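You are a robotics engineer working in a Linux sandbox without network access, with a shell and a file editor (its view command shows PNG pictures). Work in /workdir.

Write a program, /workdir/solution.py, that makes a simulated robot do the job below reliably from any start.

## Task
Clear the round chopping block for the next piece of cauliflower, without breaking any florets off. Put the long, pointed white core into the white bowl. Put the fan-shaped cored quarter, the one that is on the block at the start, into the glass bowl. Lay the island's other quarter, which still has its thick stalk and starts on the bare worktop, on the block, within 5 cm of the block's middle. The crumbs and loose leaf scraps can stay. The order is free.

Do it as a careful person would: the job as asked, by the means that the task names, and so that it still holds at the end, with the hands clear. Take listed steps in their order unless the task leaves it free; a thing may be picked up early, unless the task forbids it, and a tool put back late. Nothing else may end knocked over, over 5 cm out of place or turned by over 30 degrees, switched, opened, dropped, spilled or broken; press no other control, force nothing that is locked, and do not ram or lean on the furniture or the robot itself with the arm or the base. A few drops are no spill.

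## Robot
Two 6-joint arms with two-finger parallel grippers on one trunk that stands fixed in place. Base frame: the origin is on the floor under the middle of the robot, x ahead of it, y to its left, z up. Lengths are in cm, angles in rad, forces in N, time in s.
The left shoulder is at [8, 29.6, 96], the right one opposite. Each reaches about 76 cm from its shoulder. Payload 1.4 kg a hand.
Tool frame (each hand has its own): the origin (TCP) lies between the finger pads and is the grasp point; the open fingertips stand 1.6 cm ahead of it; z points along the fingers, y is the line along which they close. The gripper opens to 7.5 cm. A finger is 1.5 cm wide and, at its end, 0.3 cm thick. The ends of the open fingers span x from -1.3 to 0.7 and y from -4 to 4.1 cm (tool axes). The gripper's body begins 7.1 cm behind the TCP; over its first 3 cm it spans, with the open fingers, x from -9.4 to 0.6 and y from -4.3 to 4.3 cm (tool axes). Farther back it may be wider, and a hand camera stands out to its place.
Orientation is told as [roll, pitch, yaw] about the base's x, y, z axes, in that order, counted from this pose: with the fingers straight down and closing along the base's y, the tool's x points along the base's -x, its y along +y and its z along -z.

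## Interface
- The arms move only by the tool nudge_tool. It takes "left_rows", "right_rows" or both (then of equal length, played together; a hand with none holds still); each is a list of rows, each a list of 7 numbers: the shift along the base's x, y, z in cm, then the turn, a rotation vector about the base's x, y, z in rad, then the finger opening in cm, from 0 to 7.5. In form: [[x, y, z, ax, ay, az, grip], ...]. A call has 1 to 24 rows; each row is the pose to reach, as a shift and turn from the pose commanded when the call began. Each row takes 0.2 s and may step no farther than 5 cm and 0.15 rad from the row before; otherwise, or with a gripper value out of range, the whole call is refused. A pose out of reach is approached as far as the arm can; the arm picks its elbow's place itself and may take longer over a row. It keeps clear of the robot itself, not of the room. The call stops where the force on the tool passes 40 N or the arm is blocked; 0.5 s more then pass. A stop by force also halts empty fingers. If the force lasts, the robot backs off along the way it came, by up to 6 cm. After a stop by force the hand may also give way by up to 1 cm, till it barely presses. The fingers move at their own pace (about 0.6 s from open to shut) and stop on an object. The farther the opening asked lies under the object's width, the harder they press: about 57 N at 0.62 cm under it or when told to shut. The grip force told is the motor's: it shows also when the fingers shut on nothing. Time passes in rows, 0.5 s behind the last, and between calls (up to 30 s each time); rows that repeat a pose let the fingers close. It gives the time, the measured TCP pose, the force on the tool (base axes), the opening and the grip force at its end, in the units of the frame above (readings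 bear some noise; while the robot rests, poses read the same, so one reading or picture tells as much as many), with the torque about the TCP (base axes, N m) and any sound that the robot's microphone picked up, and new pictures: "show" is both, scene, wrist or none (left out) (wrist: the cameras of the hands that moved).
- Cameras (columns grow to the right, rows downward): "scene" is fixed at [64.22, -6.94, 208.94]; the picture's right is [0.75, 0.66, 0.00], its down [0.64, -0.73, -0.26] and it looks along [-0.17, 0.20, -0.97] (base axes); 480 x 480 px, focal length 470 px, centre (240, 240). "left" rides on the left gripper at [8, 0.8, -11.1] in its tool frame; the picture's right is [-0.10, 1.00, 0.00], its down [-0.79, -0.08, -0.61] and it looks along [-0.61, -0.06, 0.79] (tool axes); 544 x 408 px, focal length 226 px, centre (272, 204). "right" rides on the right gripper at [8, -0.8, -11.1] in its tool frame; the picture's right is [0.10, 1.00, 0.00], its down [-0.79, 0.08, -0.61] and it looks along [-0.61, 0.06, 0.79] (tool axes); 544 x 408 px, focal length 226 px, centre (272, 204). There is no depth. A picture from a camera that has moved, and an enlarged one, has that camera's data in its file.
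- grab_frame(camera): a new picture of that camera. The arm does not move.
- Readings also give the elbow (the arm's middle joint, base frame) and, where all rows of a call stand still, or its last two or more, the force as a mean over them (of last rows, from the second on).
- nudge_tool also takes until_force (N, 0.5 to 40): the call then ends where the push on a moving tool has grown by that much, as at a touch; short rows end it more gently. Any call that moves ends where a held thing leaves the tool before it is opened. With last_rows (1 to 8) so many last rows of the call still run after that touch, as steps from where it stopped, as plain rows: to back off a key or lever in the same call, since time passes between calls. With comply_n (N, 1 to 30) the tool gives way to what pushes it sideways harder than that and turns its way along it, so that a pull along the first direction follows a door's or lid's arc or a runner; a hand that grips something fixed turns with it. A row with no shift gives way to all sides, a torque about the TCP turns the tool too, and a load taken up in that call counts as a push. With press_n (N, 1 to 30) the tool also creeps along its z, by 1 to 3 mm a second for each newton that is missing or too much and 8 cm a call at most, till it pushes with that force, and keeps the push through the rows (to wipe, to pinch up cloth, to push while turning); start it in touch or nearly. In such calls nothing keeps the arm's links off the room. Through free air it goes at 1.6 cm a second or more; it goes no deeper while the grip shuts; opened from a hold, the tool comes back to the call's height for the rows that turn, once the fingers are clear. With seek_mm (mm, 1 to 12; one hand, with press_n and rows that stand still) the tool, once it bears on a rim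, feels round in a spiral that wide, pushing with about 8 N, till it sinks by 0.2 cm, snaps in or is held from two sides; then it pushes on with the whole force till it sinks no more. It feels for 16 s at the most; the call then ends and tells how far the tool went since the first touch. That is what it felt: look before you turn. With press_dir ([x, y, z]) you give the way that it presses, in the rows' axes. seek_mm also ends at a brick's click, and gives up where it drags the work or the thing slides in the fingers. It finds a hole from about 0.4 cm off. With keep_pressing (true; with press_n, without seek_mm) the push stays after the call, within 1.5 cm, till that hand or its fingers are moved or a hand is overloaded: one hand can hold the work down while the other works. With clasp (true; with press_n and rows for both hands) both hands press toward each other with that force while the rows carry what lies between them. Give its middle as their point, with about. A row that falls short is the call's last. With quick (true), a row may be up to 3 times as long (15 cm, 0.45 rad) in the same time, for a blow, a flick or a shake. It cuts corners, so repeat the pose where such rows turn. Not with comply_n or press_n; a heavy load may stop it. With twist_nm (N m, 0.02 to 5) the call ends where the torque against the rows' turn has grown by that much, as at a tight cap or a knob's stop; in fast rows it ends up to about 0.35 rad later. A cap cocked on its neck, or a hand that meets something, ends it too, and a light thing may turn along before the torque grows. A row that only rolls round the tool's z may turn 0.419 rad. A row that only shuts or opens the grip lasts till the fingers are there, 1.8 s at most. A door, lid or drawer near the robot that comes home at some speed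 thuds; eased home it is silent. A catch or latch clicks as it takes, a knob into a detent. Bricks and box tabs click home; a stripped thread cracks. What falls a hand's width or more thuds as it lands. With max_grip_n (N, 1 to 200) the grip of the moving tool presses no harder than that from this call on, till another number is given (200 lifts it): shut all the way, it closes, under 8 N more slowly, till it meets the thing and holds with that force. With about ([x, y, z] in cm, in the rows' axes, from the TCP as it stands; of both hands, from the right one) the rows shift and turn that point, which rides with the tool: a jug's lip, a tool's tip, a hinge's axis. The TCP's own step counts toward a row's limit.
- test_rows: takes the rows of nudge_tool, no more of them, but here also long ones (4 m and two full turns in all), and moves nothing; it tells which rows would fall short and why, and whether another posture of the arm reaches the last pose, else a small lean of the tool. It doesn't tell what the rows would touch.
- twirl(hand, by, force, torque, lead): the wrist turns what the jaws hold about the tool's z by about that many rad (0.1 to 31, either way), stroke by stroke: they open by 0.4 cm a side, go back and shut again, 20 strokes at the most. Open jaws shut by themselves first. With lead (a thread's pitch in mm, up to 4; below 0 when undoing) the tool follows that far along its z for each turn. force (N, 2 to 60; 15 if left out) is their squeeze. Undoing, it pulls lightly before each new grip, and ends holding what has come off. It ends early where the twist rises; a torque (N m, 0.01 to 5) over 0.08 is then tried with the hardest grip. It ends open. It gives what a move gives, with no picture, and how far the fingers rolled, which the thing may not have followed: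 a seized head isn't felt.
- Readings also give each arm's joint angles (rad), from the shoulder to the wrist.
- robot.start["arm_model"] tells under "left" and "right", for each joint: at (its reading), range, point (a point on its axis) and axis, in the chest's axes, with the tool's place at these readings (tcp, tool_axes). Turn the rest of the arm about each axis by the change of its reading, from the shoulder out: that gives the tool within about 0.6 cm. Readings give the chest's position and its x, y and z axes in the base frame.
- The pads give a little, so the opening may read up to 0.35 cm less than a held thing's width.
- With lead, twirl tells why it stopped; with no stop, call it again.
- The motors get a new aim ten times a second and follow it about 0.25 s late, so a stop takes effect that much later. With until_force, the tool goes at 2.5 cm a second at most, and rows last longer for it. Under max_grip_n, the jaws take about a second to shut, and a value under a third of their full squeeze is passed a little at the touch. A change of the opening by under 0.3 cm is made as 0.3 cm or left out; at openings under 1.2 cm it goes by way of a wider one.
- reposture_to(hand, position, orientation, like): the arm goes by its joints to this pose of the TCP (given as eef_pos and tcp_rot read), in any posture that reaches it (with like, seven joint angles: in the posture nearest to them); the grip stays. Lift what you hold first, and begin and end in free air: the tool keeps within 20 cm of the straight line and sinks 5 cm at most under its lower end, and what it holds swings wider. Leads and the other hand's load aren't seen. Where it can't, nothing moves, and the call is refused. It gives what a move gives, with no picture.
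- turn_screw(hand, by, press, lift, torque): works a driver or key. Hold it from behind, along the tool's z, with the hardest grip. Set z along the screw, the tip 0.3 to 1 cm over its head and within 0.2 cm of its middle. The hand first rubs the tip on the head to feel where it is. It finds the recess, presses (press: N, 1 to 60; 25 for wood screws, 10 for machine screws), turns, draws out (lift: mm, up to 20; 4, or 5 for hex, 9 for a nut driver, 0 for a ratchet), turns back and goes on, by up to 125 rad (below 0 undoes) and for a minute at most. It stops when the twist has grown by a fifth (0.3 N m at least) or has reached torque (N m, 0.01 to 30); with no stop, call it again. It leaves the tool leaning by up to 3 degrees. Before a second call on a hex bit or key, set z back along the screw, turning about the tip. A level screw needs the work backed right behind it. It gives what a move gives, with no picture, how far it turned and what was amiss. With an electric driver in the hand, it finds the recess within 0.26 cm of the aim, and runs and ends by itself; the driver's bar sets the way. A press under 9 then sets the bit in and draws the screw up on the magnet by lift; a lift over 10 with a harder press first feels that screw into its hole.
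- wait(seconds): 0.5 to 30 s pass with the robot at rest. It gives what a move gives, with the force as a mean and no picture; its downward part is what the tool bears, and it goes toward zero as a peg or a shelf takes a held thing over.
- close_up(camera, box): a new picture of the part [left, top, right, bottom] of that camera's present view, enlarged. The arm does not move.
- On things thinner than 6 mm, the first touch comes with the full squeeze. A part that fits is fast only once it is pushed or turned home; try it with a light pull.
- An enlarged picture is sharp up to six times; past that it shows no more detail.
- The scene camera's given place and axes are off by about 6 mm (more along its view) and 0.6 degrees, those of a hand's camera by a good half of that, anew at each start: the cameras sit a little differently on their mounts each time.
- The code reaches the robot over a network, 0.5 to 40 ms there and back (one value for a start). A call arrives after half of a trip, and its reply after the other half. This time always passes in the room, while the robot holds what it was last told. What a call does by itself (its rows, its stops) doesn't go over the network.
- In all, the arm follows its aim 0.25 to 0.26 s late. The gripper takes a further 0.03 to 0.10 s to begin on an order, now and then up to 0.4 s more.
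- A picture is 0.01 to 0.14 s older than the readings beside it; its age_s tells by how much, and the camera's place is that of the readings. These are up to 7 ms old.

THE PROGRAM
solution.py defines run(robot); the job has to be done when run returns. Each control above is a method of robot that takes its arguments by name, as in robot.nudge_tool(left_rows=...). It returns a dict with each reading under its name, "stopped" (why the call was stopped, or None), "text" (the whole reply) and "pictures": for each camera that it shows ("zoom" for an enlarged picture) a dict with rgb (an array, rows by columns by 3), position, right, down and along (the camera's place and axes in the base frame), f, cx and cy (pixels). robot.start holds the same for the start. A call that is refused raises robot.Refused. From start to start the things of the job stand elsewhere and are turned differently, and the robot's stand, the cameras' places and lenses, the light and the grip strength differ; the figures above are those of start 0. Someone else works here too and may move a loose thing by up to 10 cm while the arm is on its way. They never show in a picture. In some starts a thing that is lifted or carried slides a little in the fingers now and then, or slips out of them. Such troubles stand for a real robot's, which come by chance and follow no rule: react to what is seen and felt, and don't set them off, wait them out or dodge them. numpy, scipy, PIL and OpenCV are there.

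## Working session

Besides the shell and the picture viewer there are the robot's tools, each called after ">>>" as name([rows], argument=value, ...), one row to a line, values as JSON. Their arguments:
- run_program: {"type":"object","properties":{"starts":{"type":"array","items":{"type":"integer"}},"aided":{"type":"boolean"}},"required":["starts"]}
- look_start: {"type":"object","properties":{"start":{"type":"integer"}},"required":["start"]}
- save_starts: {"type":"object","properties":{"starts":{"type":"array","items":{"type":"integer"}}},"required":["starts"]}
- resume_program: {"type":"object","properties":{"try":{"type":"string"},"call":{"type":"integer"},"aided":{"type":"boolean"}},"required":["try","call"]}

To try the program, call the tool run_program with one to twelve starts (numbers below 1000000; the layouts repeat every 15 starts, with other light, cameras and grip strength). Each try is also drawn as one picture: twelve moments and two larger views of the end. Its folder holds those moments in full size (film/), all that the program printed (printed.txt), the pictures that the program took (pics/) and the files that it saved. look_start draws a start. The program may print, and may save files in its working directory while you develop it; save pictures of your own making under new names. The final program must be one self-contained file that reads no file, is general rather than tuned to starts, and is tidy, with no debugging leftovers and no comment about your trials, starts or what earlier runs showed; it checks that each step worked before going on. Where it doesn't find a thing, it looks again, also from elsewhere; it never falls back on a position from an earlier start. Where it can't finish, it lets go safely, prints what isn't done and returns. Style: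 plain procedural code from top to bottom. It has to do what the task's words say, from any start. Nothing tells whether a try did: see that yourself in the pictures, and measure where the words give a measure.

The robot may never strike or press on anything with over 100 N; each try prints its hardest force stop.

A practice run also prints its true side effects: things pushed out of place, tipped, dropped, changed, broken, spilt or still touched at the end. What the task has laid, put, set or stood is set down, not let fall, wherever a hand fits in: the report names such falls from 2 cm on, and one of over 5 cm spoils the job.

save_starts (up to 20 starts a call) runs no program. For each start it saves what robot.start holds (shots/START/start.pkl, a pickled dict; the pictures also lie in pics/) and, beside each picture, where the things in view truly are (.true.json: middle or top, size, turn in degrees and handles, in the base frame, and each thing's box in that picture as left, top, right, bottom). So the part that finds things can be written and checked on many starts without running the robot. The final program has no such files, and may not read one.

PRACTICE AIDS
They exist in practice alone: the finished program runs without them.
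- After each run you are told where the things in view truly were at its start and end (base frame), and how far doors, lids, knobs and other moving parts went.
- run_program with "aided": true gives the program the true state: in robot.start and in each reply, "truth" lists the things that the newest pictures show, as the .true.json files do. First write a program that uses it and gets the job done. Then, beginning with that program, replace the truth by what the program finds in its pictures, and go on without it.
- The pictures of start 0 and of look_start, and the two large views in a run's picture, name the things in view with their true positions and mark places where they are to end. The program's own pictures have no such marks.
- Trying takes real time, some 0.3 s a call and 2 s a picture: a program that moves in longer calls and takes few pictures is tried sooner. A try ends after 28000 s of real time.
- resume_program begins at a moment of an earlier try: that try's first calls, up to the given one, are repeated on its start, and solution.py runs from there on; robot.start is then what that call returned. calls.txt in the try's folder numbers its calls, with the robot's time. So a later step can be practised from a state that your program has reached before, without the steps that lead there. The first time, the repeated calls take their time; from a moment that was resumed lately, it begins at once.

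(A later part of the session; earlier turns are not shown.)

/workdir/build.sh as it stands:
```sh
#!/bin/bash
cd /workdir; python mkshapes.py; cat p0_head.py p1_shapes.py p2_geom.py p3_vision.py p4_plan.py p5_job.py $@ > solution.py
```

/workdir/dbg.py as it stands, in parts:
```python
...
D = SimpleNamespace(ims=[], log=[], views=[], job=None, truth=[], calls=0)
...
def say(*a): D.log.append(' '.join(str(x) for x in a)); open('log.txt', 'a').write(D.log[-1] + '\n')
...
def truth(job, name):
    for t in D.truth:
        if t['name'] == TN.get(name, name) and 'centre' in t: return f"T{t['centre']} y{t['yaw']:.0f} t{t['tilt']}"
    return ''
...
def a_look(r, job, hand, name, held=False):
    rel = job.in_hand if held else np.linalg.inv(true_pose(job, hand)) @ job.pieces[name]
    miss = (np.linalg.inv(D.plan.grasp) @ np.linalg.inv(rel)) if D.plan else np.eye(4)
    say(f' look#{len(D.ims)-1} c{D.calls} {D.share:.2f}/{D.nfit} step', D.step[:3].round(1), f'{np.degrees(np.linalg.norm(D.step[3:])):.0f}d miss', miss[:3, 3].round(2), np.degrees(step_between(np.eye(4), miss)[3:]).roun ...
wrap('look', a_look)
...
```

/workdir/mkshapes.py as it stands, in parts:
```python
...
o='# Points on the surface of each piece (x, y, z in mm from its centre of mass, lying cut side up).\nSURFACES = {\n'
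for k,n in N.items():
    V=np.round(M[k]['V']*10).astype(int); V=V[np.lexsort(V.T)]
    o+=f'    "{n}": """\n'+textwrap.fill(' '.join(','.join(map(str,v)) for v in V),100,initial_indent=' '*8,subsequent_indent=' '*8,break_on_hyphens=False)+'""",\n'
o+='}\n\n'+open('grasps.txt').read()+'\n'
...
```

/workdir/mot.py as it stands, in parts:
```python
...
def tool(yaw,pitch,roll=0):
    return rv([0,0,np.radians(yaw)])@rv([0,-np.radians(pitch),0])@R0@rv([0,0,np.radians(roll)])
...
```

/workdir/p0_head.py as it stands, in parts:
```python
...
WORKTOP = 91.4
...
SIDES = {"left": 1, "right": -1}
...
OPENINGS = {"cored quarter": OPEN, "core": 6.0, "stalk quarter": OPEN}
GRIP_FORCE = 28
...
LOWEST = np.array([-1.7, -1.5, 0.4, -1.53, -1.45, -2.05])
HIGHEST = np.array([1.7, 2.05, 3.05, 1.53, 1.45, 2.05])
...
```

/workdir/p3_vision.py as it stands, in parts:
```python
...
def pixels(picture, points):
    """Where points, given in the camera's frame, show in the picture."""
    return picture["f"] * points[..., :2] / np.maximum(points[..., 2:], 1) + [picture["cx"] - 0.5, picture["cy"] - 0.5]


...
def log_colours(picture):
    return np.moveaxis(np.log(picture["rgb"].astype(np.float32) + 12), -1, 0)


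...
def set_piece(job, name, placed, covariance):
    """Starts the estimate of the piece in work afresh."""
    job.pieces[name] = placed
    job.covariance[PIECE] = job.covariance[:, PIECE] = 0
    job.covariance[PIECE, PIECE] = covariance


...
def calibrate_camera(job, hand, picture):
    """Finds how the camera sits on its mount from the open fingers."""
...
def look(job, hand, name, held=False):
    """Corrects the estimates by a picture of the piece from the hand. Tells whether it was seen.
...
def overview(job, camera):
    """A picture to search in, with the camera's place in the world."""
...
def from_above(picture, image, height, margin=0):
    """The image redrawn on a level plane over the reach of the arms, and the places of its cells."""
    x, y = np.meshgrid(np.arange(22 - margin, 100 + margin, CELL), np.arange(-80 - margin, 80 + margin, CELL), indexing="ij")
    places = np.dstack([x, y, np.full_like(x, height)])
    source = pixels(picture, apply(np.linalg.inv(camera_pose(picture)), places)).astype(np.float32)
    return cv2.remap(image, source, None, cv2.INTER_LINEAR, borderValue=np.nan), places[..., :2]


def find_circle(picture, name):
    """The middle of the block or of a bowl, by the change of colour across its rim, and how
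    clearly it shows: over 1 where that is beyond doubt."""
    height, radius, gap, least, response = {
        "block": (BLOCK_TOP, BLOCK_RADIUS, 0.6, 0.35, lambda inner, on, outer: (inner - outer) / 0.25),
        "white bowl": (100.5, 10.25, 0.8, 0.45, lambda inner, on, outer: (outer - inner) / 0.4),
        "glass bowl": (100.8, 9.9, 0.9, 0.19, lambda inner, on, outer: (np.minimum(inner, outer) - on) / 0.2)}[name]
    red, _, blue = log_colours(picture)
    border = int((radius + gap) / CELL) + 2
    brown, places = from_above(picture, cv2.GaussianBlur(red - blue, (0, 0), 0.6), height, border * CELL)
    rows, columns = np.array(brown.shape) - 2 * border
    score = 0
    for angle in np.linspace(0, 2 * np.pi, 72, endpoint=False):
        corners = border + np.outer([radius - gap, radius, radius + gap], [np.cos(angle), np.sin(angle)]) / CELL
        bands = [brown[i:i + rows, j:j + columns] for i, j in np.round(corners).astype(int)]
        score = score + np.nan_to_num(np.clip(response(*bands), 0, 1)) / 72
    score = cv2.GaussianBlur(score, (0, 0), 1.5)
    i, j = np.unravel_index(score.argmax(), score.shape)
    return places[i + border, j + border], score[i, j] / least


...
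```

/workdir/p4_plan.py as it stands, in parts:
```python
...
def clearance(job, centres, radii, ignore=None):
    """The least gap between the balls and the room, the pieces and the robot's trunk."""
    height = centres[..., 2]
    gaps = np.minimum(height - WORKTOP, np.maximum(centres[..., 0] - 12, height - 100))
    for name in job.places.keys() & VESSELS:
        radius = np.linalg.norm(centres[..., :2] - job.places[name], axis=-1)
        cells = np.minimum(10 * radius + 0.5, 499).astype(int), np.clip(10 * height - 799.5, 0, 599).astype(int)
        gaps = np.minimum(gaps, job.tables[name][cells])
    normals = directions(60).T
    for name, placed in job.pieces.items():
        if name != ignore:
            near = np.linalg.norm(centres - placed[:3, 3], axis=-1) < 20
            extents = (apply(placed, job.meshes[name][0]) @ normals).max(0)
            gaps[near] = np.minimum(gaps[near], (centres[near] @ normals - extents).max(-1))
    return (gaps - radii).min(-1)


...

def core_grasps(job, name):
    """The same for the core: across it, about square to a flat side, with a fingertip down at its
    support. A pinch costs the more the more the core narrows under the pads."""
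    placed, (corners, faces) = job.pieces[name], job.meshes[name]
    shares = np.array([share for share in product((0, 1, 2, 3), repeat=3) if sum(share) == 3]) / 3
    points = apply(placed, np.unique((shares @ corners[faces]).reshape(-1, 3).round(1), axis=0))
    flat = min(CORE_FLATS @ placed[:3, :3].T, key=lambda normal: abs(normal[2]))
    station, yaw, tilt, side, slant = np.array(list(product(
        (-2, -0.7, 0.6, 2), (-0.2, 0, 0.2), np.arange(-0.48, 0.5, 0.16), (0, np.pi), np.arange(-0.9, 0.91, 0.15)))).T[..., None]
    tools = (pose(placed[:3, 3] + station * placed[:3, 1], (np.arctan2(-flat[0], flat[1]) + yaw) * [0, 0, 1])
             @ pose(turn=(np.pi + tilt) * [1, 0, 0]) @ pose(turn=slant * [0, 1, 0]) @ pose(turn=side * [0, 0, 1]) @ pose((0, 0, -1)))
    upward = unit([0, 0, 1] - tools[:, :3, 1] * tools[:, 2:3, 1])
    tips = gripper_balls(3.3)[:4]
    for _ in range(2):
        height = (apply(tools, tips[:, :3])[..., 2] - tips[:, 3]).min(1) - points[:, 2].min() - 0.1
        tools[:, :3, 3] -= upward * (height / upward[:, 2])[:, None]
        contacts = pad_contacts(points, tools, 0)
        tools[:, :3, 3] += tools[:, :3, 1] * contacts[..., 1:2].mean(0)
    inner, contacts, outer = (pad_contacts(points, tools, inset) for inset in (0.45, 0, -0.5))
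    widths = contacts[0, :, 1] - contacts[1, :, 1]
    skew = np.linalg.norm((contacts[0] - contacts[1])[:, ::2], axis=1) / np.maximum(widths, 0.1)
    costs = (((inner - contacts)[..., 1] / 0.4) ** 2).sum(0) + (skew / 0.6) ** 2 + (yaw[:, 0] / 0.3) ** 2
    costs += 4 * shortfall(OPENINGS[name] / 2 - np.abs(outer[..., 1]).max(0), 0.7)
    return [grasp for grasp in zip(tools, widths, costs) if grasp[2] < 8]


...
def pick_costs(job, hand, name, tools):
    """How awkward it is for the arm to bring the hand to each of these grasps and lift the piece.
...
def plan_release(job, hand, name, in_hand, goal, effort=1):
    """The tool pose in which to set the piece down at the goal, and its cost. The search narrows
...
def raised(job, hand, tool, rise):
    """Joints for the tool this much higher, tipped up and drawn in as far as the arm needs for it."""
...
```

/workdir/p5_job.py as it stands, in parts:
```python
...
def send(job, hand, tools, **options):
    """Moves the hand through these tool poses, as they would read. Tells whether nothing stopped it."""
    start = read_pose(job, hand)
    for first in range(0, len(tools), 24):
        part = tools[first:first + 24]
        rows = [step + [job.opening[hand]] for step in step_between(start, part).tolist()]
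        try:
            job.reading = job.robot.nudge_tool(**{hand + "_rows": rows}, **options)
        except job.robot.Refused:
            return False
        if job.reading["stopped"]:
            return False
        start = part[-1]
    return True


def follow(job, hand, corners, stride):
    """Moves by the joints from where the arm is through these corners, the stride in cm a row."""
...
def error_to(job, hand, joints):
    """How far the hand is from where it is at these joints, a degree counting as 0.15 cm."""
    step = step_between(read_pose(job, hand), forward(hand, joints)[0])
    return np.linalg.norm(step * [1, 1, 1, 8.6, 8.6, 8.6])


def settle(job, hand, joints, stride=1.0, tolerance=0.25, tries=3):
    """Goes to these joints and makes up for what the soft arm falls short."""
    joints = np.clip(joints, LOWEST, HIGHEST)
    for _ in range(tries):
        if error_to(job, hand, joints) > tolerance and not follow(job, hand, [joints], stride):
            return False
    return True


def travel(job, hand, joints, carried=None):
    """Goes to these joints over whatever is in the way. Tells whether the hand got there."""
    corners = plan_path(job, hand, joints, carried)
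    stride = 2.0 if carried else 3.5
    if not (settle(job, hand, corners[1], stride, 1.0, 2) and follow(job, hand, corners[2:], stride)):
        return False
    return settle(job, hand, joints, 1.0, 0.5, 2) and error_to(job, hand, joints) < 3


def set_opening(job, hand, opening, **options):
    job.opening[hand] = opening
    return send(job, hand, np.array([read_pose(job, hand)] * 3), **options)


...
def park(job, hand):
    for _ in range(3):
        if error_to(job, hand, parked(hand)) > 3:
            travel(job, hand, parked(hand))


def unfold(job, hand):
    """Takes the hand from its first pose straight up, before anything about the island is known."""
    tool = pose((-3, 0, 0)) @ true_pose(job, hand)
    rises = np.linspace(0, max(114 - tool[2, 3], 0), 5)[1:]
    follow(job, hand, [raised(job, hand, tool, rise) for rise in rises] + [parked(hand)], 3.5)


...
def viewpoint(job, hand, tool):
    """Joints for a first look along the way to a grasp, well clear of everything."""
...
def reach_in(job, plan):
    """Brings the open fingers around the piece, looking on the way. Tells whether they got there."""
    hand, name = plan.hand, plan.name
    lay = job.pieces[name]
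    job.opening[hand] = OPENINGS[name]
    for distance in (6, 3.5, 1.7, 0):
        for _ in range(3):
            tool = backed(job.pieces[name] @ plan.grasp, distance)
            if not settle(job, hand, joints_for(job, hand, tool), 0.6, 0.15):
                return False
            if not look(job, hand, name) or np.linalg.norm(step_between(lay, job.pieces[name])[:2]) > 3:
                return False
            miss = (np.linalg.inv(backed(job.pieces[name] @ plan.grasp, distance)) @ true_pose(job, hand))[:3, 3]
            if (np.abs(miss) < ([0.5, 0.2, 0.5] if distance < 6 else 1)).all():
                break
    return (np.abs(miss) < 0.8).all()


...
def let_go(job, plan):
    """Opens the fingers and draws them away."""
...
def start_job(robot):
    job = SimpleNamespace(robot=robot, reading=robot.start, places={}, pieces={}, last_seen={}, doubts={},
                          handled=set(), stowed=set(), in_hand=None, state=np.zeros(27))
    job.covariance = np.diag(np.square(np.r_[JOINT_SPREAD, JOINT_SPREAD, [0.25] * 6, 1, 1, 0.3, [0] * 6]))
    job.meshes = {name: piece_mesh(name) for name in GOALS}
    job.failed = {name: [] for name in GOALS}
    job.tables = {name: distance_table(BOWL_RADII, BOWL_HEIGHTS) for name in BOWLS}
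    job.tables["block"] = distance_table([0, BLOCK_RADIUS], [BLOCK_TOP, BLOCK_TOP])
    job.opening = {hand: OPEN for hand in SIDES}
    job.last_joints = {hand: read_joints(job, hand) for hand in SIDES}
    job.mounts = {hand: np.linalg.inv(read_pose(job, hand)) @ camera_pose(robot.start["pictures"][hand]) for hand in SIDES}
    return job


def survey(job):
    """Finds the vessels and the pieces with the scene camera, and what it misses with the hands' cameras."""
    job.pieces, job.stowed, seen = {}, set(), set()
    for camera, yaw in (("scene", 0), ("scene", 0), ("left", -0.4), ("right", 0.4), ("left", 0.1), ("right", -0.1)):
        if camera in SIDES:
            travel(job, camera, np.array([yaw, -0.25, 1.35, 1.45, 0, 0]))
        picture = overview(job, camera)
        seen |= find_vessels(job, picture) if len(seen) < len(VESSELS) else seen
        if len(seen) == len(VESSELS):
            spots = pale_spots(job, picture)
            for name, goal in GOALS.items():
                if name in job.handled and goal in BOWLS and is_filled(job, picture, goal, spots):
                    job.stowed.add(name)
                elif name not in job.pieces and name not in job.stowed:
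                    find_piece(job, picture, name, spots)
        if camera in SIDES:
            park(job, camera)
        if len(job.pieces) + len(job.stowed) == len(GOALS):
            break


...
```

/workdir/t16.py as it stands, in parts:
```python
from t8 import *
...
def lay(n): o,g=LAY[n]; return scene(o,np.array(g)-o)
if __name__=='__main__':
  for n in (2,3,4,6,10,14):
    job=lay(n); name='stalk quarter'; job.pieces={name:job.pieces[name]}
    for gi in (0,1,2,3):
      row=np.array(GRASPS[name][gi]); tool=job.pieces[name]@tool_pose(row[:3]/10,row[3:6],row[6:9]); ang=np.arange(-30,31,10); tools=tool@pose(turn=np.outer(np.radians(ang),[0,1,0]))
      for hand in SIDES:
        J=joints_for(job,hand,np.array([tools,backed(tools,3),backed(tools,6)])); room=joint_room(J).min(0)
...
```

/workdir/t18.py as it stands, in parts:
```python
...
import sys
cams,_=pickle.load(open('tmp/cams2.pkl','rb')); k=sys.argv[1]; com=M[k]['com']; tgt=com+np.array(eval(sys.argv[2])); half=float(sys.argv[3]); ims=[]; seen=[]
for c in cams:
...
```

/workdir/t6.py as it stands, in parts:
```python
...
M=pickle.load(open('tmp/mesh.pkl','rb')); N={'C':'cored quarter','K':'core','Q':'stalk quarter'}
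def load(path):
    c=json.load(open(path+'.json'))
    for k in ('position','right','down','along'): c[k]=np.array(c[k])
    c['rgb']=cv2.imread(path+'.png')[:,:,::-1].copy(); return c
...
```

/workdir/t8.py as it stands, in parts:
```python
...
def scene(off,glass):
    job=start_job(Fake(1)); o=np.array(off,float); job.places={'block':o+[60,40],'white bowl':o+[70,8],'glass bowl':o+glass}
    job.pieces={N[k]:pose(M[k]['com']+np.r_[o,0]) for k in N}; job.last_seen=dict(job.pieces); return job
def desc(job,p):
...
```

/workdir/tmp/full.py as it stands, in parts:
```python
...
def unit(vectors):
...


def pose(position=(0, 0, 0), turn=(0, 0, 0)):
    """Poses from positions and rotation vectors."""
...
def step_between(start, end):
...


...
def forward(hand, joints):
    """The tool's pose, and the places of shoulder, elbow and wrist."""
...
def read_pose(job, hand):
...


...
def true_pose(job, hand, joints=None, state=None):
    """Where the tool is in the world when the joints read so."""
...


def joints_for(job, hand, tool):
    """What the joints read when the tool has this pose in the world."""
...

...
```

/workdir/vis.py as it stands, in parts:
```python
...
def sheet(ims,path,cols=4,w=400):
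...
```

View /workdir/tmp/a.png

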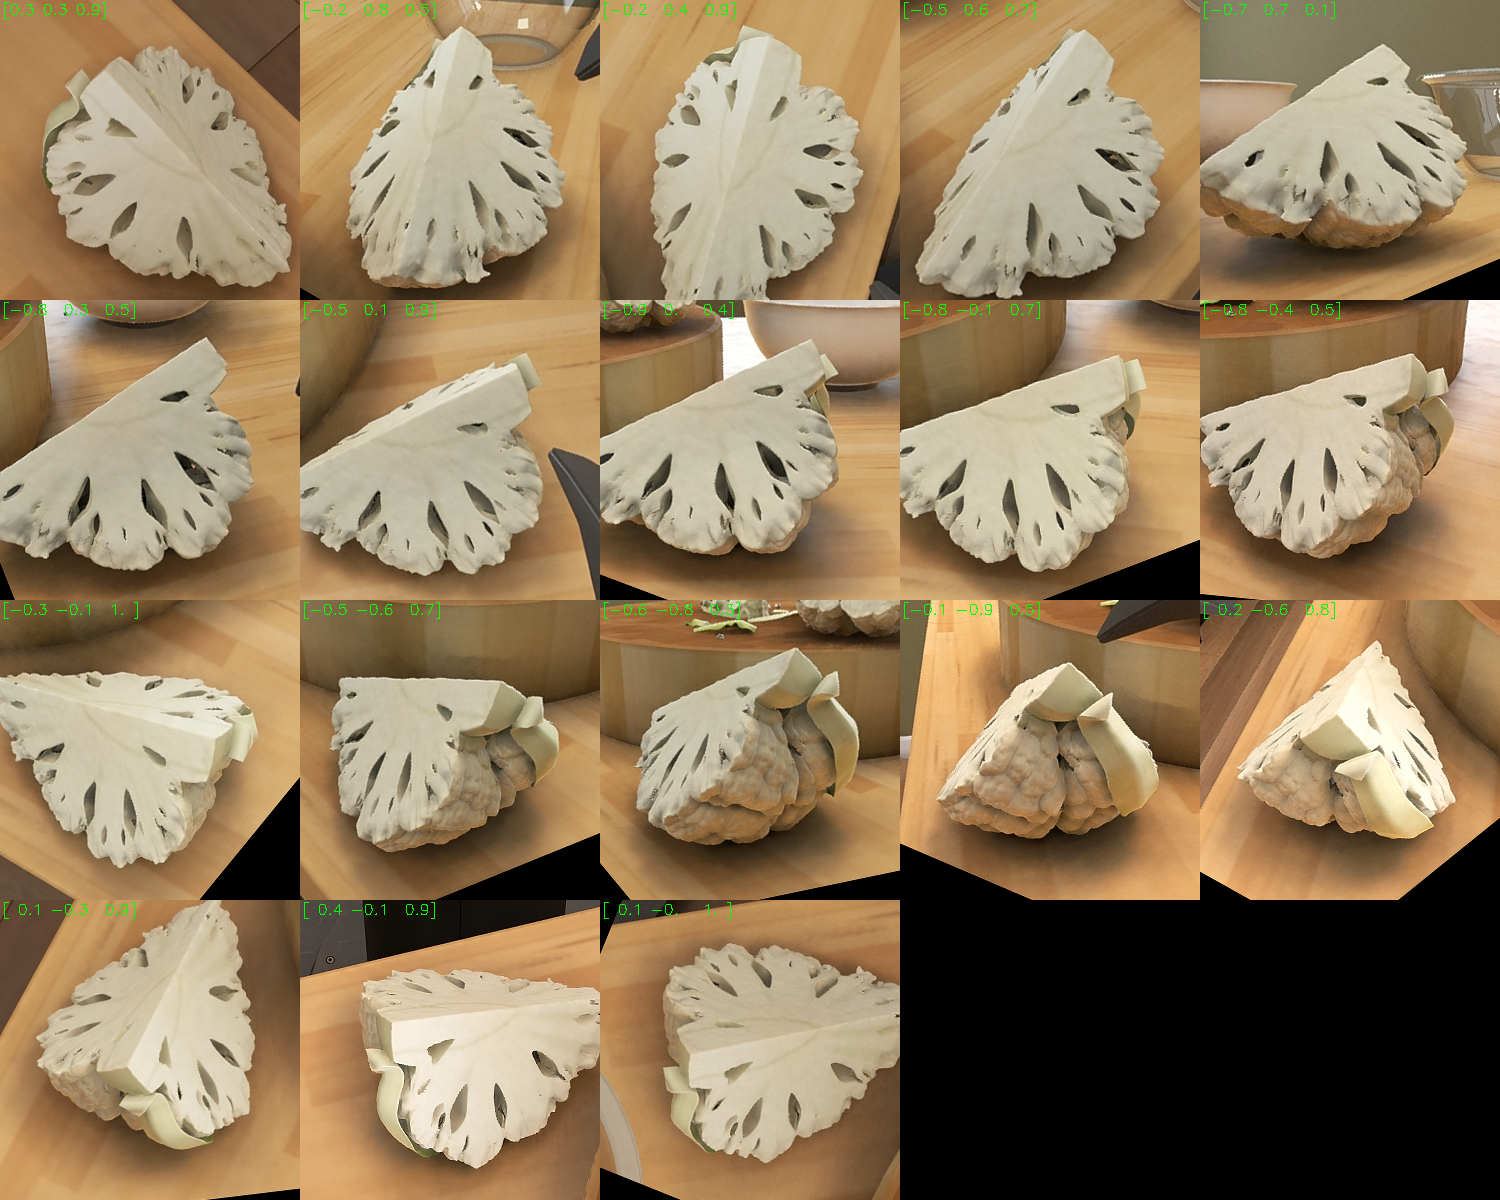

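```bash
cd /workdir; cat > t19.py <<'E'
from t6 import *
cams,_=pickle.load(open('tmp/cams2.pkl','rb')); com=M['Q']['com']
p1,n1,p2,n2=map(np.array,([37.83,19.83,96.87],[-.712,.248,.657],[42.03,19.92,96.87],[.71,.336,.619])); n1,n2=unit(n1),unit(n2); ax=unit(np.cross(n1,n2))
top=com+[.1,-4,6.5]; top=np.linalg.solve(np.array([n1,n2,ax]),[n1@p1,n2@p2,ax@top]); print('top',top-com,'ax',ax,com)
ims=[]
for n,m in ((n1,n2),(n2,n1)):
    rad=-unit(m-n*(m@n)); print('rad',rad)
    cs=sorted([c for c in cams if c['obj']=='Q'],key=lambda c:-unit(c['position']-top)@n)[:2]
    for c in cs:
        u,v=np.meshgrid(np.arange(-1.5,5.5,.02),np.arange(-1,7,.02)); P=top+u[...,None]*ax+v[...,None]*rad
        L=(P-c['position'])@np.c_[c['right'],c['down'],c['along']]; im=cv2.remap(c['rgb'][...,::-1].copy(),pixels(c,L).astype(np.float32),None,cv2.INTER_CUBIC)
        for a in range(-1,6):
            for r in range(0,7): cv2.circle(im,(int((a+1.5)*50),int((r+1)*50)),2,(0,0,255) if a and r else (255,0,0),-1)
        cv2.putText(im,f"{unit(c['position']-top)@n:.2f}",(2,14),0,.5,(0,255,0),1); ims.append(im)
sheet(ims,'tmp/a.png',4,350)
E
python t19.py; grep -n "" runs/017_start2/log.txt | grep -E "survey|plan stalk|pick|placed" | cut -c1-150
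```

```text
top [ 0.25855694 -3.95263114  6.57780071] ax [-0.06723955  0.90719188 -0.4153092 ] [40.1 19.1 94.8]
rad [-0.69898785 -0.33986005 -0.6292147 ]
rad [ 0.70104064 -0.25322837 -0.66664639]
7:survey c6 ['cored quarter', 'core', 'stalk quarter'] set()
18:pick c33 True
24:placed c50 [46.4 -4.7 97.1]
29:survey c58 ['core', 'stalk quarter'] {'cored quarter'}
40:pick c77 False
45:survey c84 ['core', 'stalk quarter'] {'cored quarter'}
58:pick c115 True
60:placed c120 [ 70.5   8.  105.9]
65:survey c129 ['core', 'stalk quarter'] {'cored quarter'}
80:pick c164 True
88:placed c184 [70.4  7.9 99.2]
92:survey c192 ['stalk quarter'] {'cored quarter', 'core'}
93:plan stalk quarter left 1.8/1.0 g[-24 -23  32] z[ 0.78 -0.16 -0.6 ] y[0.58 0.55 0.61] rel z 102.6 tilt 1
95:plan stalk quarter left 0.3/1.0 g[-24 -23  32] z[ 0.78 -0.16 -0.6 ] y[0.58 0.55 0.61] rel z 102.6 tilt 1
101:pick c206 True
107:placed c219 [ 61.6  40.8 103.2]
111:survey c226 ['stalk quarter'] {'cored quarter', 'core'}
```

View /workdir/tmp/a.png

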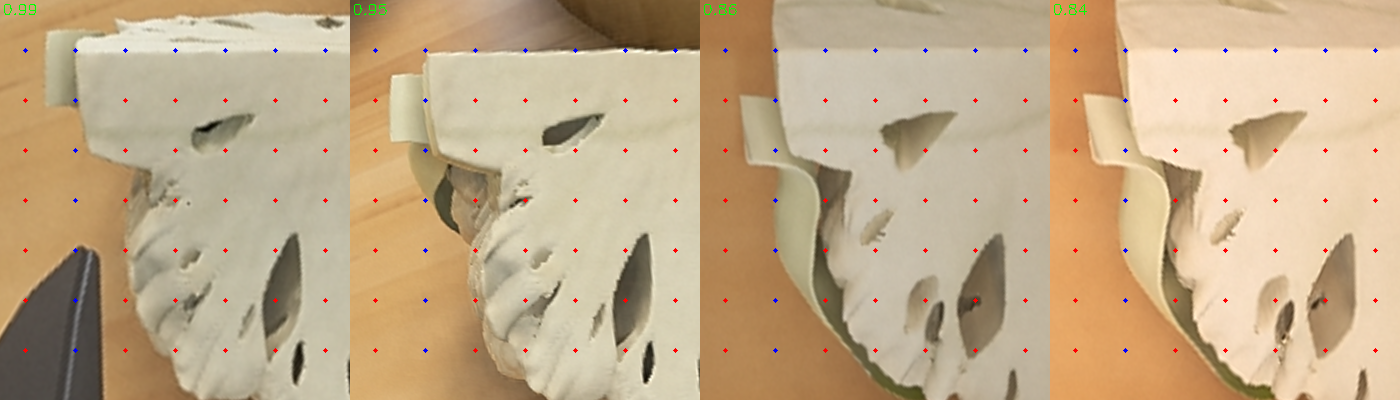

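```bash
cd /workdir; cat > t20.py <<'E'
from t6 import *
ims=[]
def find_edge(picture):
    light, places = from_above(picture, log_colours(picture)[1], WORKTOP)
    rise = np.nan_to_num(np.clip(light[3:] - light[:-3], 0, 0.3)).mean(1)
    return places[rise.argmax() + 1, 0, 0], rise.max(), np.sort(rise[np.abs(np.arange(len(rise))-rise.argmax())>5])[-1]
for n in (0,1,3,4,5,6,7,11,12,13,14,16,19):
    p=pickle.load(open(f'shots/{n}/start.pkl','rb'))['pictures']['scene']; print(n,np.round(find_edge(p),2),find_circle(p,'block')[0].round(1))
    if n in (1,5,6): ims.append(np.nan_to_num(from_above(p,p['rgb'][...,::-1].astype(np.float32),WORKTOP)[0]).astype(np.uint8))
sheet(ims,'tmp/a.png',3,500)
E
python t20.py
```

```text
0 [36.4   0.17  0.06] [64.  44.8]
1 [31.    0.17  0.08] [59.8 41.2]
3 [32.5   0.21  0.05] [60.4 40. ]
4 [32.5   0.19  0.05] [60.7 40. ]
5 [31.9   0.16  0.04] [59.8  1. ]
6 [36.1   0.12  0.08] [64.3 25. ]
7 [30.7   0.18  0.05] [58.6 41.2]
11 [37.6   0.17  0.12] [65.5 46.6]
12 [31.    0.18  0.11] [58.6 39.4]
13 [31.    0.15  0.08] [58.6 40.3]
14 [31.6   0.21  0.12] [59.5 10.9]
16 [32.8   0.21  0.15] [61.  39.7]
19 [33.4   0.18  0.04] [61.9 40.6]
```

View /workdir/tmp/a.png

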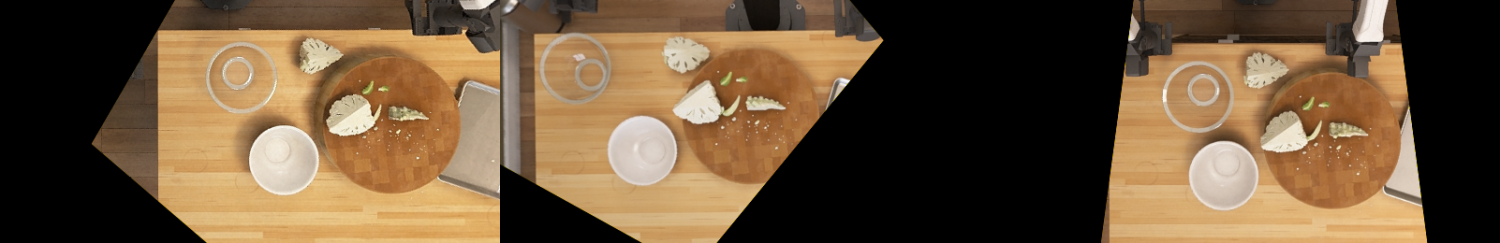

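```bash
cd /workdir; python - <<'E'
import re
s=open('p4_plan.py').read()
s=s.replace('''    gaps = np.minimum(height - WORKTOP, np.maximum(centres[..., 0] - 12, height - 100))
''','''    gaps = np.minimum(np.maximum(job.edge - centres[..., 0], height - WORKTOP), np.maximum(centres[..., 0] - 12, height - 100))
''')
open('p4_plan.py','w').write(s)
s=open('p3_vision.py').read()
s=s.replace('''def find_circle(picture, name):''','''def find_edge(picture):
    """The x at which the island begins, by the step from the dark floor to the light worktop."""
    light, places = from_above(picture, log_colours(picture)[1], WORKTOP)
    rise = np.nan_to_num(np.clip(light[3:] - light[:-3], 0, 0.3)).mean(1)
    return places[rise.argmax() + 1, 0, 0] if rise.max() > 0.1 else -np.inf


def find_circle(picture, name):''')
open('p3_vision.py','w').write(s)
s=open('p5_job.py').read()
s=s.replace('''in_hand=None, state''','''in_hand=None, edge=-np.inf, state''')
s=s.replace('''        picture = overview(job, camera)
        seen |=''','''        picture = overview(job, camera)
        job.edge = find_edge(picture) if job.edge < 0 else job.edge
        seen |=''')
open('p5_job.py','w').write(s)
s=open('t8.py').read()
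s=s.replace("job.last_seen=dict(job.pieces);","job.last_seen=dict(job.pieces); job.edge=32+o[0];")
open('t8.py','w').write(s)
s=open('t16.py').read()
s=s.replace("(0,1,2,3)","(0,1)").replace("np.arange(-30,31,10)","np.arange(-70,-9,10)")
open('t16.py','w').write(s)
E
./build.sh; python t16.py
```

```text
2 0 l room [-1.09 -0.29 -0.07  0.09  0.28  0.5   0.55] gap [-7.1 -6.  -5.1 -2.1 -0.1  1.3  0.4]
2 0 r room [-1.25 -1.01 -1.86 -0.48  0.12  0.32  0.43] gap [-5.1 -5.4 -5.4 -1.7 -0.1  1.3  0.4]
2 1 l room [-0.59 -0.1   0.03  0.2   0.4   0.62  0.64] gap [-6.3 -5.6 -2.7 -0.8  0.9  1.2 -0.1]
2 1 r room [-1.25 -1.03 -1.45 -0.36  0.06  0.26  0.38] gap [-5.  -5.2 -4.8 -0.8  0.9  1.2 -0.1]
3 0 l room [-1.09 -0.29 -0.07  0.09  0.28  0.5   0.55] gap [-7.1 -6.  -5.1 -2.1 -0.1 -1.6 -3.1]
3 0 r room [-1.25 -1.01 -1.86 -0.48  0.12  0.32  0.43] gap [-5.1 -5.4 -5.4 -1.7 -0.1 -1.6 -3.1]
3 1 l room [-0.59 -0.1   0.03  0.2   0.4   0.62  0.64] gap [-6.3 -5.6 -2.7 -0.8 -0.6 -2.2 -2.4]
3 1 r room [-1.25 -1.03 -1.45 -0.36  0.06  0.26  0.38] gap [-5.  -5.2 -4.8 -0.8 -0.6 -2.2 -2.4]
4 0 l room [-1.09 -0.29 -0.07  0.09  0.28  0.5   0.55] gap [-7.1 -6.  -5.1 -2.1 -0.1 -0.4 -1.8]
4 0 r room [-1.25 -1.01 -1.86 -0.48  0.12  0.32  0.43] gap [-5.1 -5.4 -5.4 -1.7 -0.1 -0.4 -1.8]
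4 1 l room [-0.59 -0.1   0.03  0.2   0.4   0.62  0.64] gap [-6.3 -5.6 -2.7 -0.8  0.6 -0.8 -2.2]
4 1 r room [-1.25 -1.03 -1.45 -0.36  0.06  0.26  0.38] gap [-5.  -5.2 -4.8 -0.8  0.6 -0.8 -2.2]
6 0 l room [-0.36 -0.02  0.34  0.61  0.59  0.51  0.47] gap [-7.1 -5.2 -3.3 -1.7 -0.1  0.1 -1.6]
6 0 r room [-1.45 -1.65 -0.06  0.14  0.36  0.6   0.7 ] gap [-7.5 -6.  -3.3 -1.7 -0.1  0.1 -1.6]
6 1 l room [-0.15  0.22  0.51  0.7   0.66  0.59  0.56] gap [-6.3 -4.2 -2.5 -0.8  0.9 -0.4 -2.2]
6 1 r room [-1.53 -2.05  0.01  0.21  0.43  0.6   0.67] gap [-6.3 -4.2 -2.5 -0.8  0.9 -0.4 -2.2]
10 0 l room [-1.09 -0.29 -0.07  0.09  0.28  0.5   0.55] gap [-7.1 -6.  -5.1 -2.1 -0.1 -0.4 -2. ]
10 0 r room [-1.25 -1.01 -1.86 -0.48  0.12  0.32  0.43] gap [-5.1 -5.4 -5.4 -1.7 -0.1 -0.4 -2. ]
10 1 l room [-0.59 -0.1   0.03  0.2   0.4   0.62  0.64] gap [-6.3 -5.6 -2.7 -0.8  0.6 -1.  -2.6]
10 1 r room [-1.25 -1.03 -1.45 -0.36  0.06  0.26  0.38] gap [-5.  -5.2 -4.8 -0.8  0.6 -1.  -2.6]
14 0 l room [-0.11  0.18  0.44  0.42  0.36  0.34 -0.28] gap [-7.1 -5.2 -3.3 -1.7 -0.1  1.2 -1. ]
14 0 r room [-2.07 -1.96 -0.    0.22  0.35  0.38  0.45] gap [-8.4 -5.6 -3.3 -1.7 -0.1  1.2 -0.4]
14 1 l room [ 0.06  0.39  0.45  0.43  0.43  0.43 -0.38] gap [-6.3 -4.2 -2.5 -0.8  0.9  0.6 -0.5]
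14 1 r room [-2.15 -2.55  0.06  0.29  0.47  0.51  0.57] gap [-6.8 -4.2 -2.5 -0.8  0.9  0.6 -0.8]
```

```bash
cd /workdir; cat t14.py; sed -n 30,44p runs/017_start2/log.txt | sed -E 's/ dq \[[^]]*\]//; s/ +/ /g' | cut -c1-170; grep -n -B6 -A8 "grip 0 c79" runs/017_start1/log.txt | sed -E 's/ dq \[[^]]*\]//; s/ +/ /g' | cut -c1-170; sed -n 70,80p runs/017_start2/calls.txt | cut -c1-200; python t18.py K "[0,0.5,0]" 6.5
```

```text
from t6 import *
import sys
ims=[]
for d,cs in (('013_start6',(112,148)),('013_start5',(105,144)),('013_start0',(83,87)),('012_start13',(76,80))):
    L=[l for l in open(f'runs/{d}/log.txt') if l.startswith((' look',' fingers'))]; V=pickle.load(open(f'runs/{d}/views.pkl','rb'))
    for c in cs:
        v=V[[i for i,l in enumerate(L) if f' c{c} ' in l][0]]; p=v['picture']
        im=cv2.resize(p['rgb'][60:330,170:410,::-1],None,fx=1.6,fy=1.6,interpolation=cv2.INTER_CUBIC); im=(255*(im/255.)**.7).astype(np.uint8)
        cv2.putText(im,f'{d} {c}',(2,14),0,.5,(0,255,0),1); ims.append(im)
sheet(ims,'tmp/a.png',4,384)
plan core left 2.9/2.1 g[-8 4 8] z[ 0.45 0.09 -0.89] y[0.87 0.18 0.46] rel z 99.2 tilt 61
 look#16 c60 0.98/1 step [ 1.5 -0.2 -0.2] 4d miss [ -0.07 -1.26 -11.17] [2. 1. 1.] w7.5 T[56.2, 44.8, 102.0] y90 t0
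plan core left 1.4/2.1 g[-8 4 8] z[ 0.45 0.1 -0.89] y[0.87 0.18 0.46] rel z 99.2 tilt 60
 look#17 c63 0.97/1 step [ 0.1 -0.3 -0.1] 1d miss [-0.3 -0.06 -6.15] [-0. -0. 1.] w6.04 T[56.2, 44.8, 102.0] y90 t0
 look#18 c66 0.98/1 step [ 0. -0.1 -0. ] 0d miss [-0.06 -0.01 -3.49] [-0. 0. 0.] w6.04 T[56.2, 44.8, 102.0] y90 t0
 look#19 c70 0.97/1 step [ 0. -0.1 0. ] 0d miss [-0. -0.12 -1.47] [ 0. 0. -0.] w6.04 T[56.2, 44.8, 102.0] y90 t0
 look#20 c74 0.97/1 step [-0. -0. 0.] 0d miss [-0. 0.16 -0.18] [-0. -0. -0.] w6.04 T[56.2, 44.8, 102.0] y90 t0
 grip 0 c75 w3.5 F22.6 dz 0.0
 STOP c76 stopped in row 6 (left hand): the held thing left the tool; the commanded pose is now the measured one [0.5, 0.3, 0.6]
 grip 0 c77 w0.0 F27.8 dz 0.0
pick c77 False
 grip 6.0 c78 w5.95 F0.0 dz 3.6
 vessels c82 scene block [60.4 40.6] 2.2 glass [45.4 -3.5] 2.8 white [70.3 8.5] 2.0
 match#21 core 1 0.94 [ 58.1 42.5 100.7] tilt 1 T[56.6, 43.8, 102.0] y114 t2
 match#22 stalk quarter 1 0.99 [40.7 19.5 94.8] tilt 0 T[40.0, 18.9, 98.4] y-90 t0
31- look#15 c58 0.97/1 step [-0. 0. 0.] 0d miss [-0.05 -0.17 -5.38] [ 1. -0. 0.] w5.99 T[56.2, 44.8, 102.0] y90 t0
32- look#16 c62 0.95/1 step [-0. -0.1 0.1] 0d miss [-0.11 0.05 -3.66] [-0. 0. 0.] w5.99 T[56.2, 44.8, 102.0] y90 t0
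33- look#17 c66 0.98/1 step [-0. -0.1 -0. ] 0d miss [-0.1 -0.05 -1.57] [0. 0. 0.] w5.99 T[56.2, 44.8, 102.0] y90 t0
34- look#18 c70 0.98/1 step [-0. -0.1 0. ] 0d miss [-0.05 0.27 -0.33] [-1. -0. 0.] w5.99 T[56.2, 44.8, 102.0] y90 t0
35- look#19 c74 0.94/1 step [-0. -0. 0.] 0d miss [-0.03 0.27 -0.34] [-1. -0. 0.] w5.99 T[56.2, 44.8, 102.0] y90 t0
36- look#20 c78 0.97/1 step [-0. -0. 0.] 0d miss [-0.04 0.27 -0.33] [-0. -0. 0.] w5.99 T[56.2, 44.8, 102.0] y90 t0
37: grip 0 c79 w3.28 F24.6 dz 0.0
38-pick c82 True
39- look#21 c83 0.84/3 step [-0.1 0. 0.2] 3d miss [ 0.01 0.41 -0.45] [-1. 2. 3.] w3.1 T[56.5, 45.0, 104.4] y99 t6
40- STOP c84 stopped in row 4 (left hand): the held thing left the tool; the commanded pose is now the measured one [1.1, -0.1, 1.5]
41- travel failed c84 err 38.8 [0.19 0.61 0.64 1.31 0.01 1.58] [-0.32 0.87 0.55 0.55 -0.03 0.09]
42- grip 0 c85 w0.0 F44.2 dz 0.0
43-placed c85 [ 56.4 44.2 110.1]
44- grip 6.0 c86 w6.01 F0.0 dz 10.8
45- vessels c91 scene block [59.8 41.2] 2.1 glass [45.4 -4.1] 2.8 white [69.7 8.5] 2.1
70 88.3 s grab_frame
71 89.5 s nudge_tool
72 90.5 s nudge_tool
73 91.2 s nudge_tool
74 91.2 s grab_frame
75 93.4 s nudge_tool
76 96.3 s nudge_tool
77 97.4 s nudge_tool
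78 99.0 s nudge_tool
79 100.7 s nudge_tool
80 102.5 s nudge_tool
13
```

View /workdir/tmp/a.png

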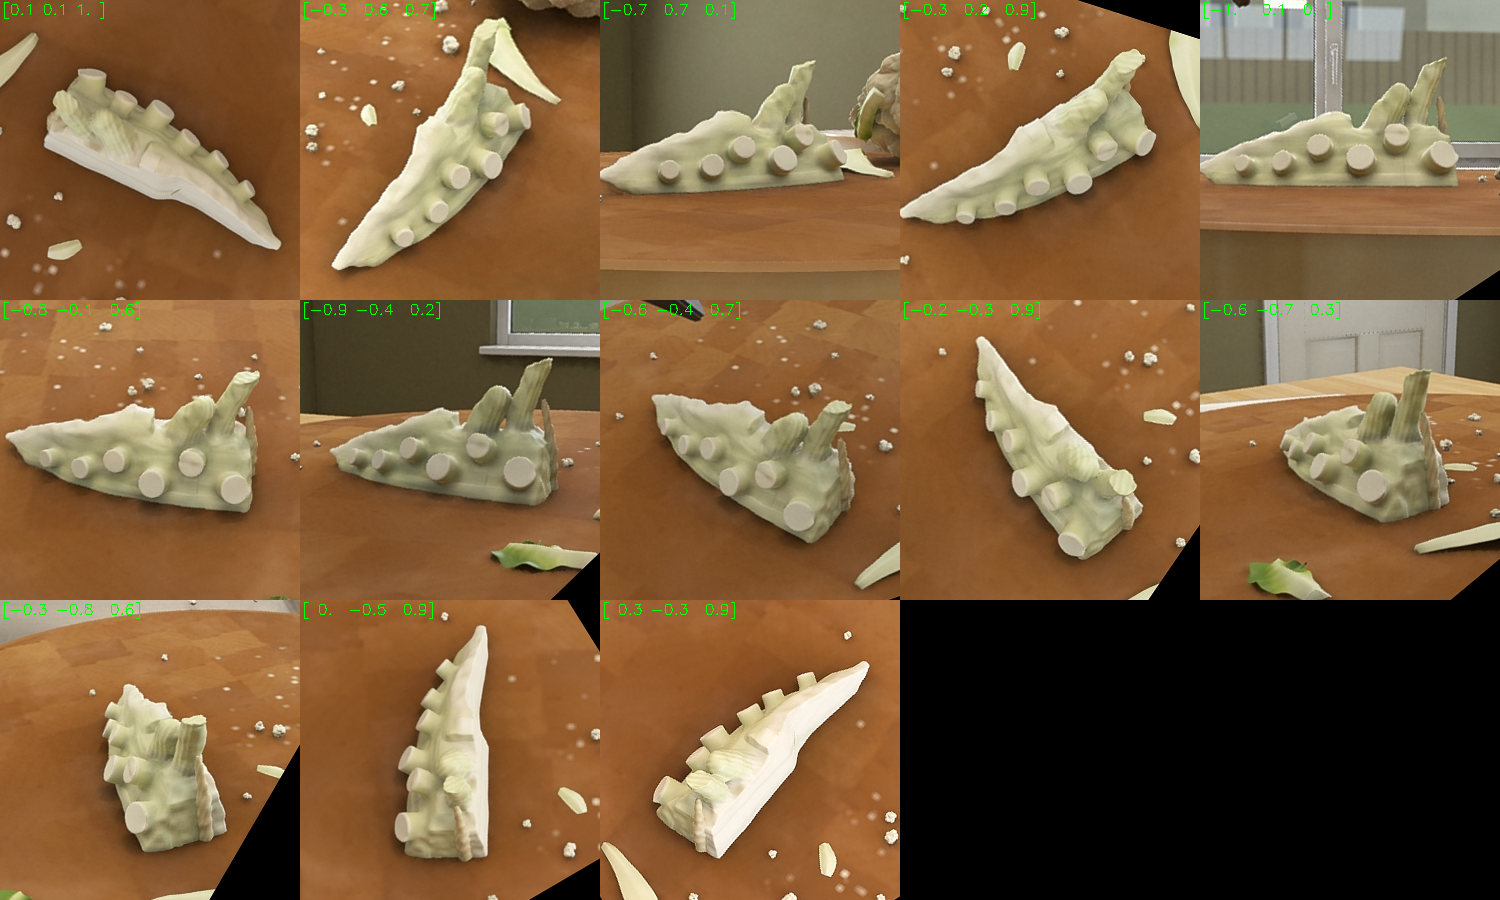

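```bash
cd /workdir
python - <<'E'
s=open('p5_job.py').read()
s=s.replace('''        if job.reading["stopped"]:
            return False
        start = part[-1]
    return True
''','''        if job.reading["stopped"]:
            job.lag[hand] = np.zeros(3)
            return False
        start = part[-1]
    job.lag[hand] += (start - read_pose(job, hand))[:3, 3]
    return True
''')
old=s[s.index('def settle('):s.index('def travel(')]
s=s.replace(old,'''def settle(job, hand, joints, stride=1.0, tolerance=0.25, tries=3, give=4.0):
    """Goes to these joints and makes up for what the soft arm falls short, but not by more than
    the give: then something is in the way."""
    joints = np.clip(joints, LOWEST, HIGHEST)
    for _ in range(tries):
        way = unit((forward(hand, joints)[0] - read_pose(job, hand))[:3, 3])
        if error_to(job, hand, joints) > tolerance and job.lag[hand] @ way < give and not follow(job, hand, [joints], stride):
            return False
    return True


''')
s=s.replace('''    stride = 2.0 if carried else 3.5
''','''    stride = 2.0 if carried else 3.5
    job.lag[hand] = np.zeros(3)
''')
s=s.replace('''    job.opening[hand] = OPENINGS[name]
    for distance''','''    job.opening[hand], job.lag[hand] = OPENINGS[name], np.zeros(3)
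    for distance''')
s=s.replace("0.6, 0.15):","0.6, 0.15, give=1.3):")
s=s.replace('''    job.last_joints =''','''    job.lag = {hand: np.zeros(3) for hand in SIDES}
    job.last_joints =''')
open('p5_job.py','w').write(s)
s=open('p4_plan.py').read()
s=s.replace('''np.array(list(product(
        (-2, -0.7, 0.6, 2), (-0.2, 0, 0.2), np.arange(-0.48, 0.5, 0.16), (0, np.pi), np.arange(-0.9, 0.91, 0.15)))).T[..., None]''','''np.array(list(product(*CORE_GRID))).T[..., None]''')
s=s.replace('''def core_grasps(''','''CORE_GRID = (-2, -0.7, 0.6, 2), (-0.2, 0, 0.2), np.arange(-0.48, 0.5, 0.16), (0, np.pi), np.arange(-0.9, 0.91, 0.15)


def core_grasps(''')
s=s.replace("return [grasp for grasp in zip(tools, widths, costs) if grasp[2] < 8]","return [grasp for grasp in zip(tools, widths, costs) if grasp[2] < 8 or len(tools) == 1]")
open('p4_plan.py','w').write(s)
s=open('dbg.py').read()
s=s.replace('''f"w{job.reading[hand+'_width']}", truth''','''f"w{job.reading[hand+'_width']}", 'lag', job.lag[hand].round(1), truth''')
open('dbg.py','w').write(s)
E
./build.sh; cat > t21.py <<'E'
from t16 import *
for n,hand in ((13,'left'),(0,'left'),(5,'right'),(6,'left'),(6,'right'),(14,'left'),(14,'right')):
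  job=lay(n); job.pieces.pop('cored quarter'); print(n,hand)
  for side in (0,np.pi):
    for tilt in ((-.48,-.32,-.16,0) if n in (13,14) else (-.32,)):
      solution.CORE_GRID=(-1.4,),(0,),(tilt,),(side,),np.arange(-.9,.91,.3); keep=[]
      for sl in np.arange(-.9,.91,.3):
        solution.CORE_GRID=(-1.4,),(0,),(tilt,),(side,),(sl,); (t,w,c),=core_grasps(job,'core'); pc=pick_costs(job,hand,'core',t[None])[0]
        if np.isfinite(pc): keep.append(f'{sl:.1f}:{c:.1f}+{pc:.1f}+{plan_release(job,hand,"core",np.linalg.inv(t)@job.pieces["core"],"white bowl")[1]:.1f}')
      if keep: print('  side',round(side),'tilt',tilt,'y',t[:3,1].round(1),*keep)
E
python t21.py
```

```text
13 left
0 left
5 right
6 left
6 right
14 left
14 right
```

```bash
cd /workdir; sed -i 's/((-.48,-.32,-.16,0) if n in (13,14) else (-.32,))/((.48,.32,.16,0) if n in (13,14) else (.32,.16))/' t21.py; python t21.py
```

```text
13 left
  side 0 tilt 0.48 y [-0.9 -0.  -0.5] -0.9:2.9+0.1+13.5 -0.6:2.9+0.1+13.5 -0.3:1.7+0.1+12.6 -0.0:1.4+0.0+10.3
  side 0 tilt 0.32 y [-0.9 -0.  -0.3] -0.6:3.4+1.9+13.9
  side 3 tilt 0.48 y [0.9 0.  0.5] -0.3:1.3+0.1+2.2 -0.0:2.9+0.0+2.1 0.3:2.9+0.9+2.3
  side 3 tilt 0.32 y [0.9 0.  0.3] -0.3:1.5+1.6+3.1
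0 left
5 right
  side 0 tilt 0.32 y [-0.9 -0.  -0.3] -0.9:2.1+0.1+11.1
6 left
6 right
14 left
  side 0 tilt 0.48 y [-0.9 -0.  -0.5] -0.0:2.4+0.2+26.0 0.3:1.7+0.0+21.6
  side 0 tilt 0.32 y [-0.9 -0.  -0.3] 0.3:1.0+1.0+103.8
  side 3 tilt 0.48 y [0.9 0.  0.5] 0.3:2.9+0.0+13.1 0.6:2.1+0.0+18.2 0.9:1.5+0.0+22.7
  side 3 tilt 0.32 y [0.9 0.  0.3] 0.6:2.6+0.4+38.5 0.9:0.9+0.0+20.1
14 right
```

```bash
cd /workdir; cat > expK.py <<'E'


TESTS = eval(open('/workdir/tmp/tests.txt').read())
def _run(robot):
    global CORE_GRID, GRIP_FORCE
    job = start_job(robot)
    for hand in SIDES:
        calibrate_camera(job, hand, robot.start["pictures"][hand]); unfold(job, hand)
    survey(job)
    name = 'core'
    for hand, station, yaw, tilt, side, slant, force in TESTS:
        CORE_GRID = (station,), (yaw,), (tilt,), (side * np.pi,), (slant,); GRIP_FORCE = force
        if name not in job.pieces: break
        (tool, width, cost), = core_grasps(job, name); pc = pick_costs(job, hand, name, tool[None])[0]
        tag = f'TEST {station} {yaw} {tilt} {side} {slant} {force} cost {cost:.1f}+{pc:.1f} w{width:.1f}'
        if not np.isfinite(pc): say(tag); continue
        plan = D.plan = SimpleNamespace(name=name, hand=hand, goal='white bowl', grasp=np.linalg.inv(job.pieces[name]) @ tool, width=width)
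        set_piece(job, name, job.pieces[name], job.doubts[name])
        travel(job, hand, viewpoint(job, hand, tool)); look(job, hand, name)
        if reach_in(job, plan):
            down = true_pose(job, hand); miss = (np.linalg.inv(job.pieces[name] @ plan.grasp) @ down)[:3, 3]
            first = job.in_hand = np.linalg.inv(down) @ job.pieces[name]; lag = job.lag[hand].copy()
            set_opening(job, hand, 0, max_grip_n=GRIP_FORCE); ws = [job.reading[hand + '_width']]
            settle(job, hand, raised(job, hand, down, 2.0), 0.6, 0.5); ws.append(job.reading[hand + '_width'])
            for _ in range(2): job.reading = robot.wait(seconds=10); ws.append(job.reading[hand + '_width'])
            lay = job.pieces.pop(name); look(job, hand, name, held=True); job.pieces[name] = lay; d = step_between(first, job.in_hand)
            say(tag, 'miss', miss.round(1), 'lag', lag.round(1), 'w', ws, 'slid', d[:3].round(1), np.degrees(d[3:]).round(), truth(job, name))
            settle(job, hand, joints_for(job, hand, pose((0, 0, 0.3)) @ lay @ np.linalg.inv(job.in_hand)), 0.6, 0.3, 2, 1.0)
        else: say(tag, 'not reached')
        let_go(job, plan); park(job, hand); survey(job)
E
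cat > tmp/tests.txt <<'E'
[('left',-1.5,0,.48,1,0,28),('left',-1.5,0,.48,1,-.3,28),('left',-1.5,0,.36,1,-.3,28),('left',-2.2,0,.48,1,-.15,28),('left',-0.8,0,.48,1,-.15,28),('left',-1.5,0,.48,0,-.3,28),('left',-0.5,0,.48,0,-.3,28),('left',-1.5,0,.6,1,0,28),('left',0.6,0,.48,1,0,28)]
E
./build.sh dbg.py expK.py
```

```text
(no output)
```

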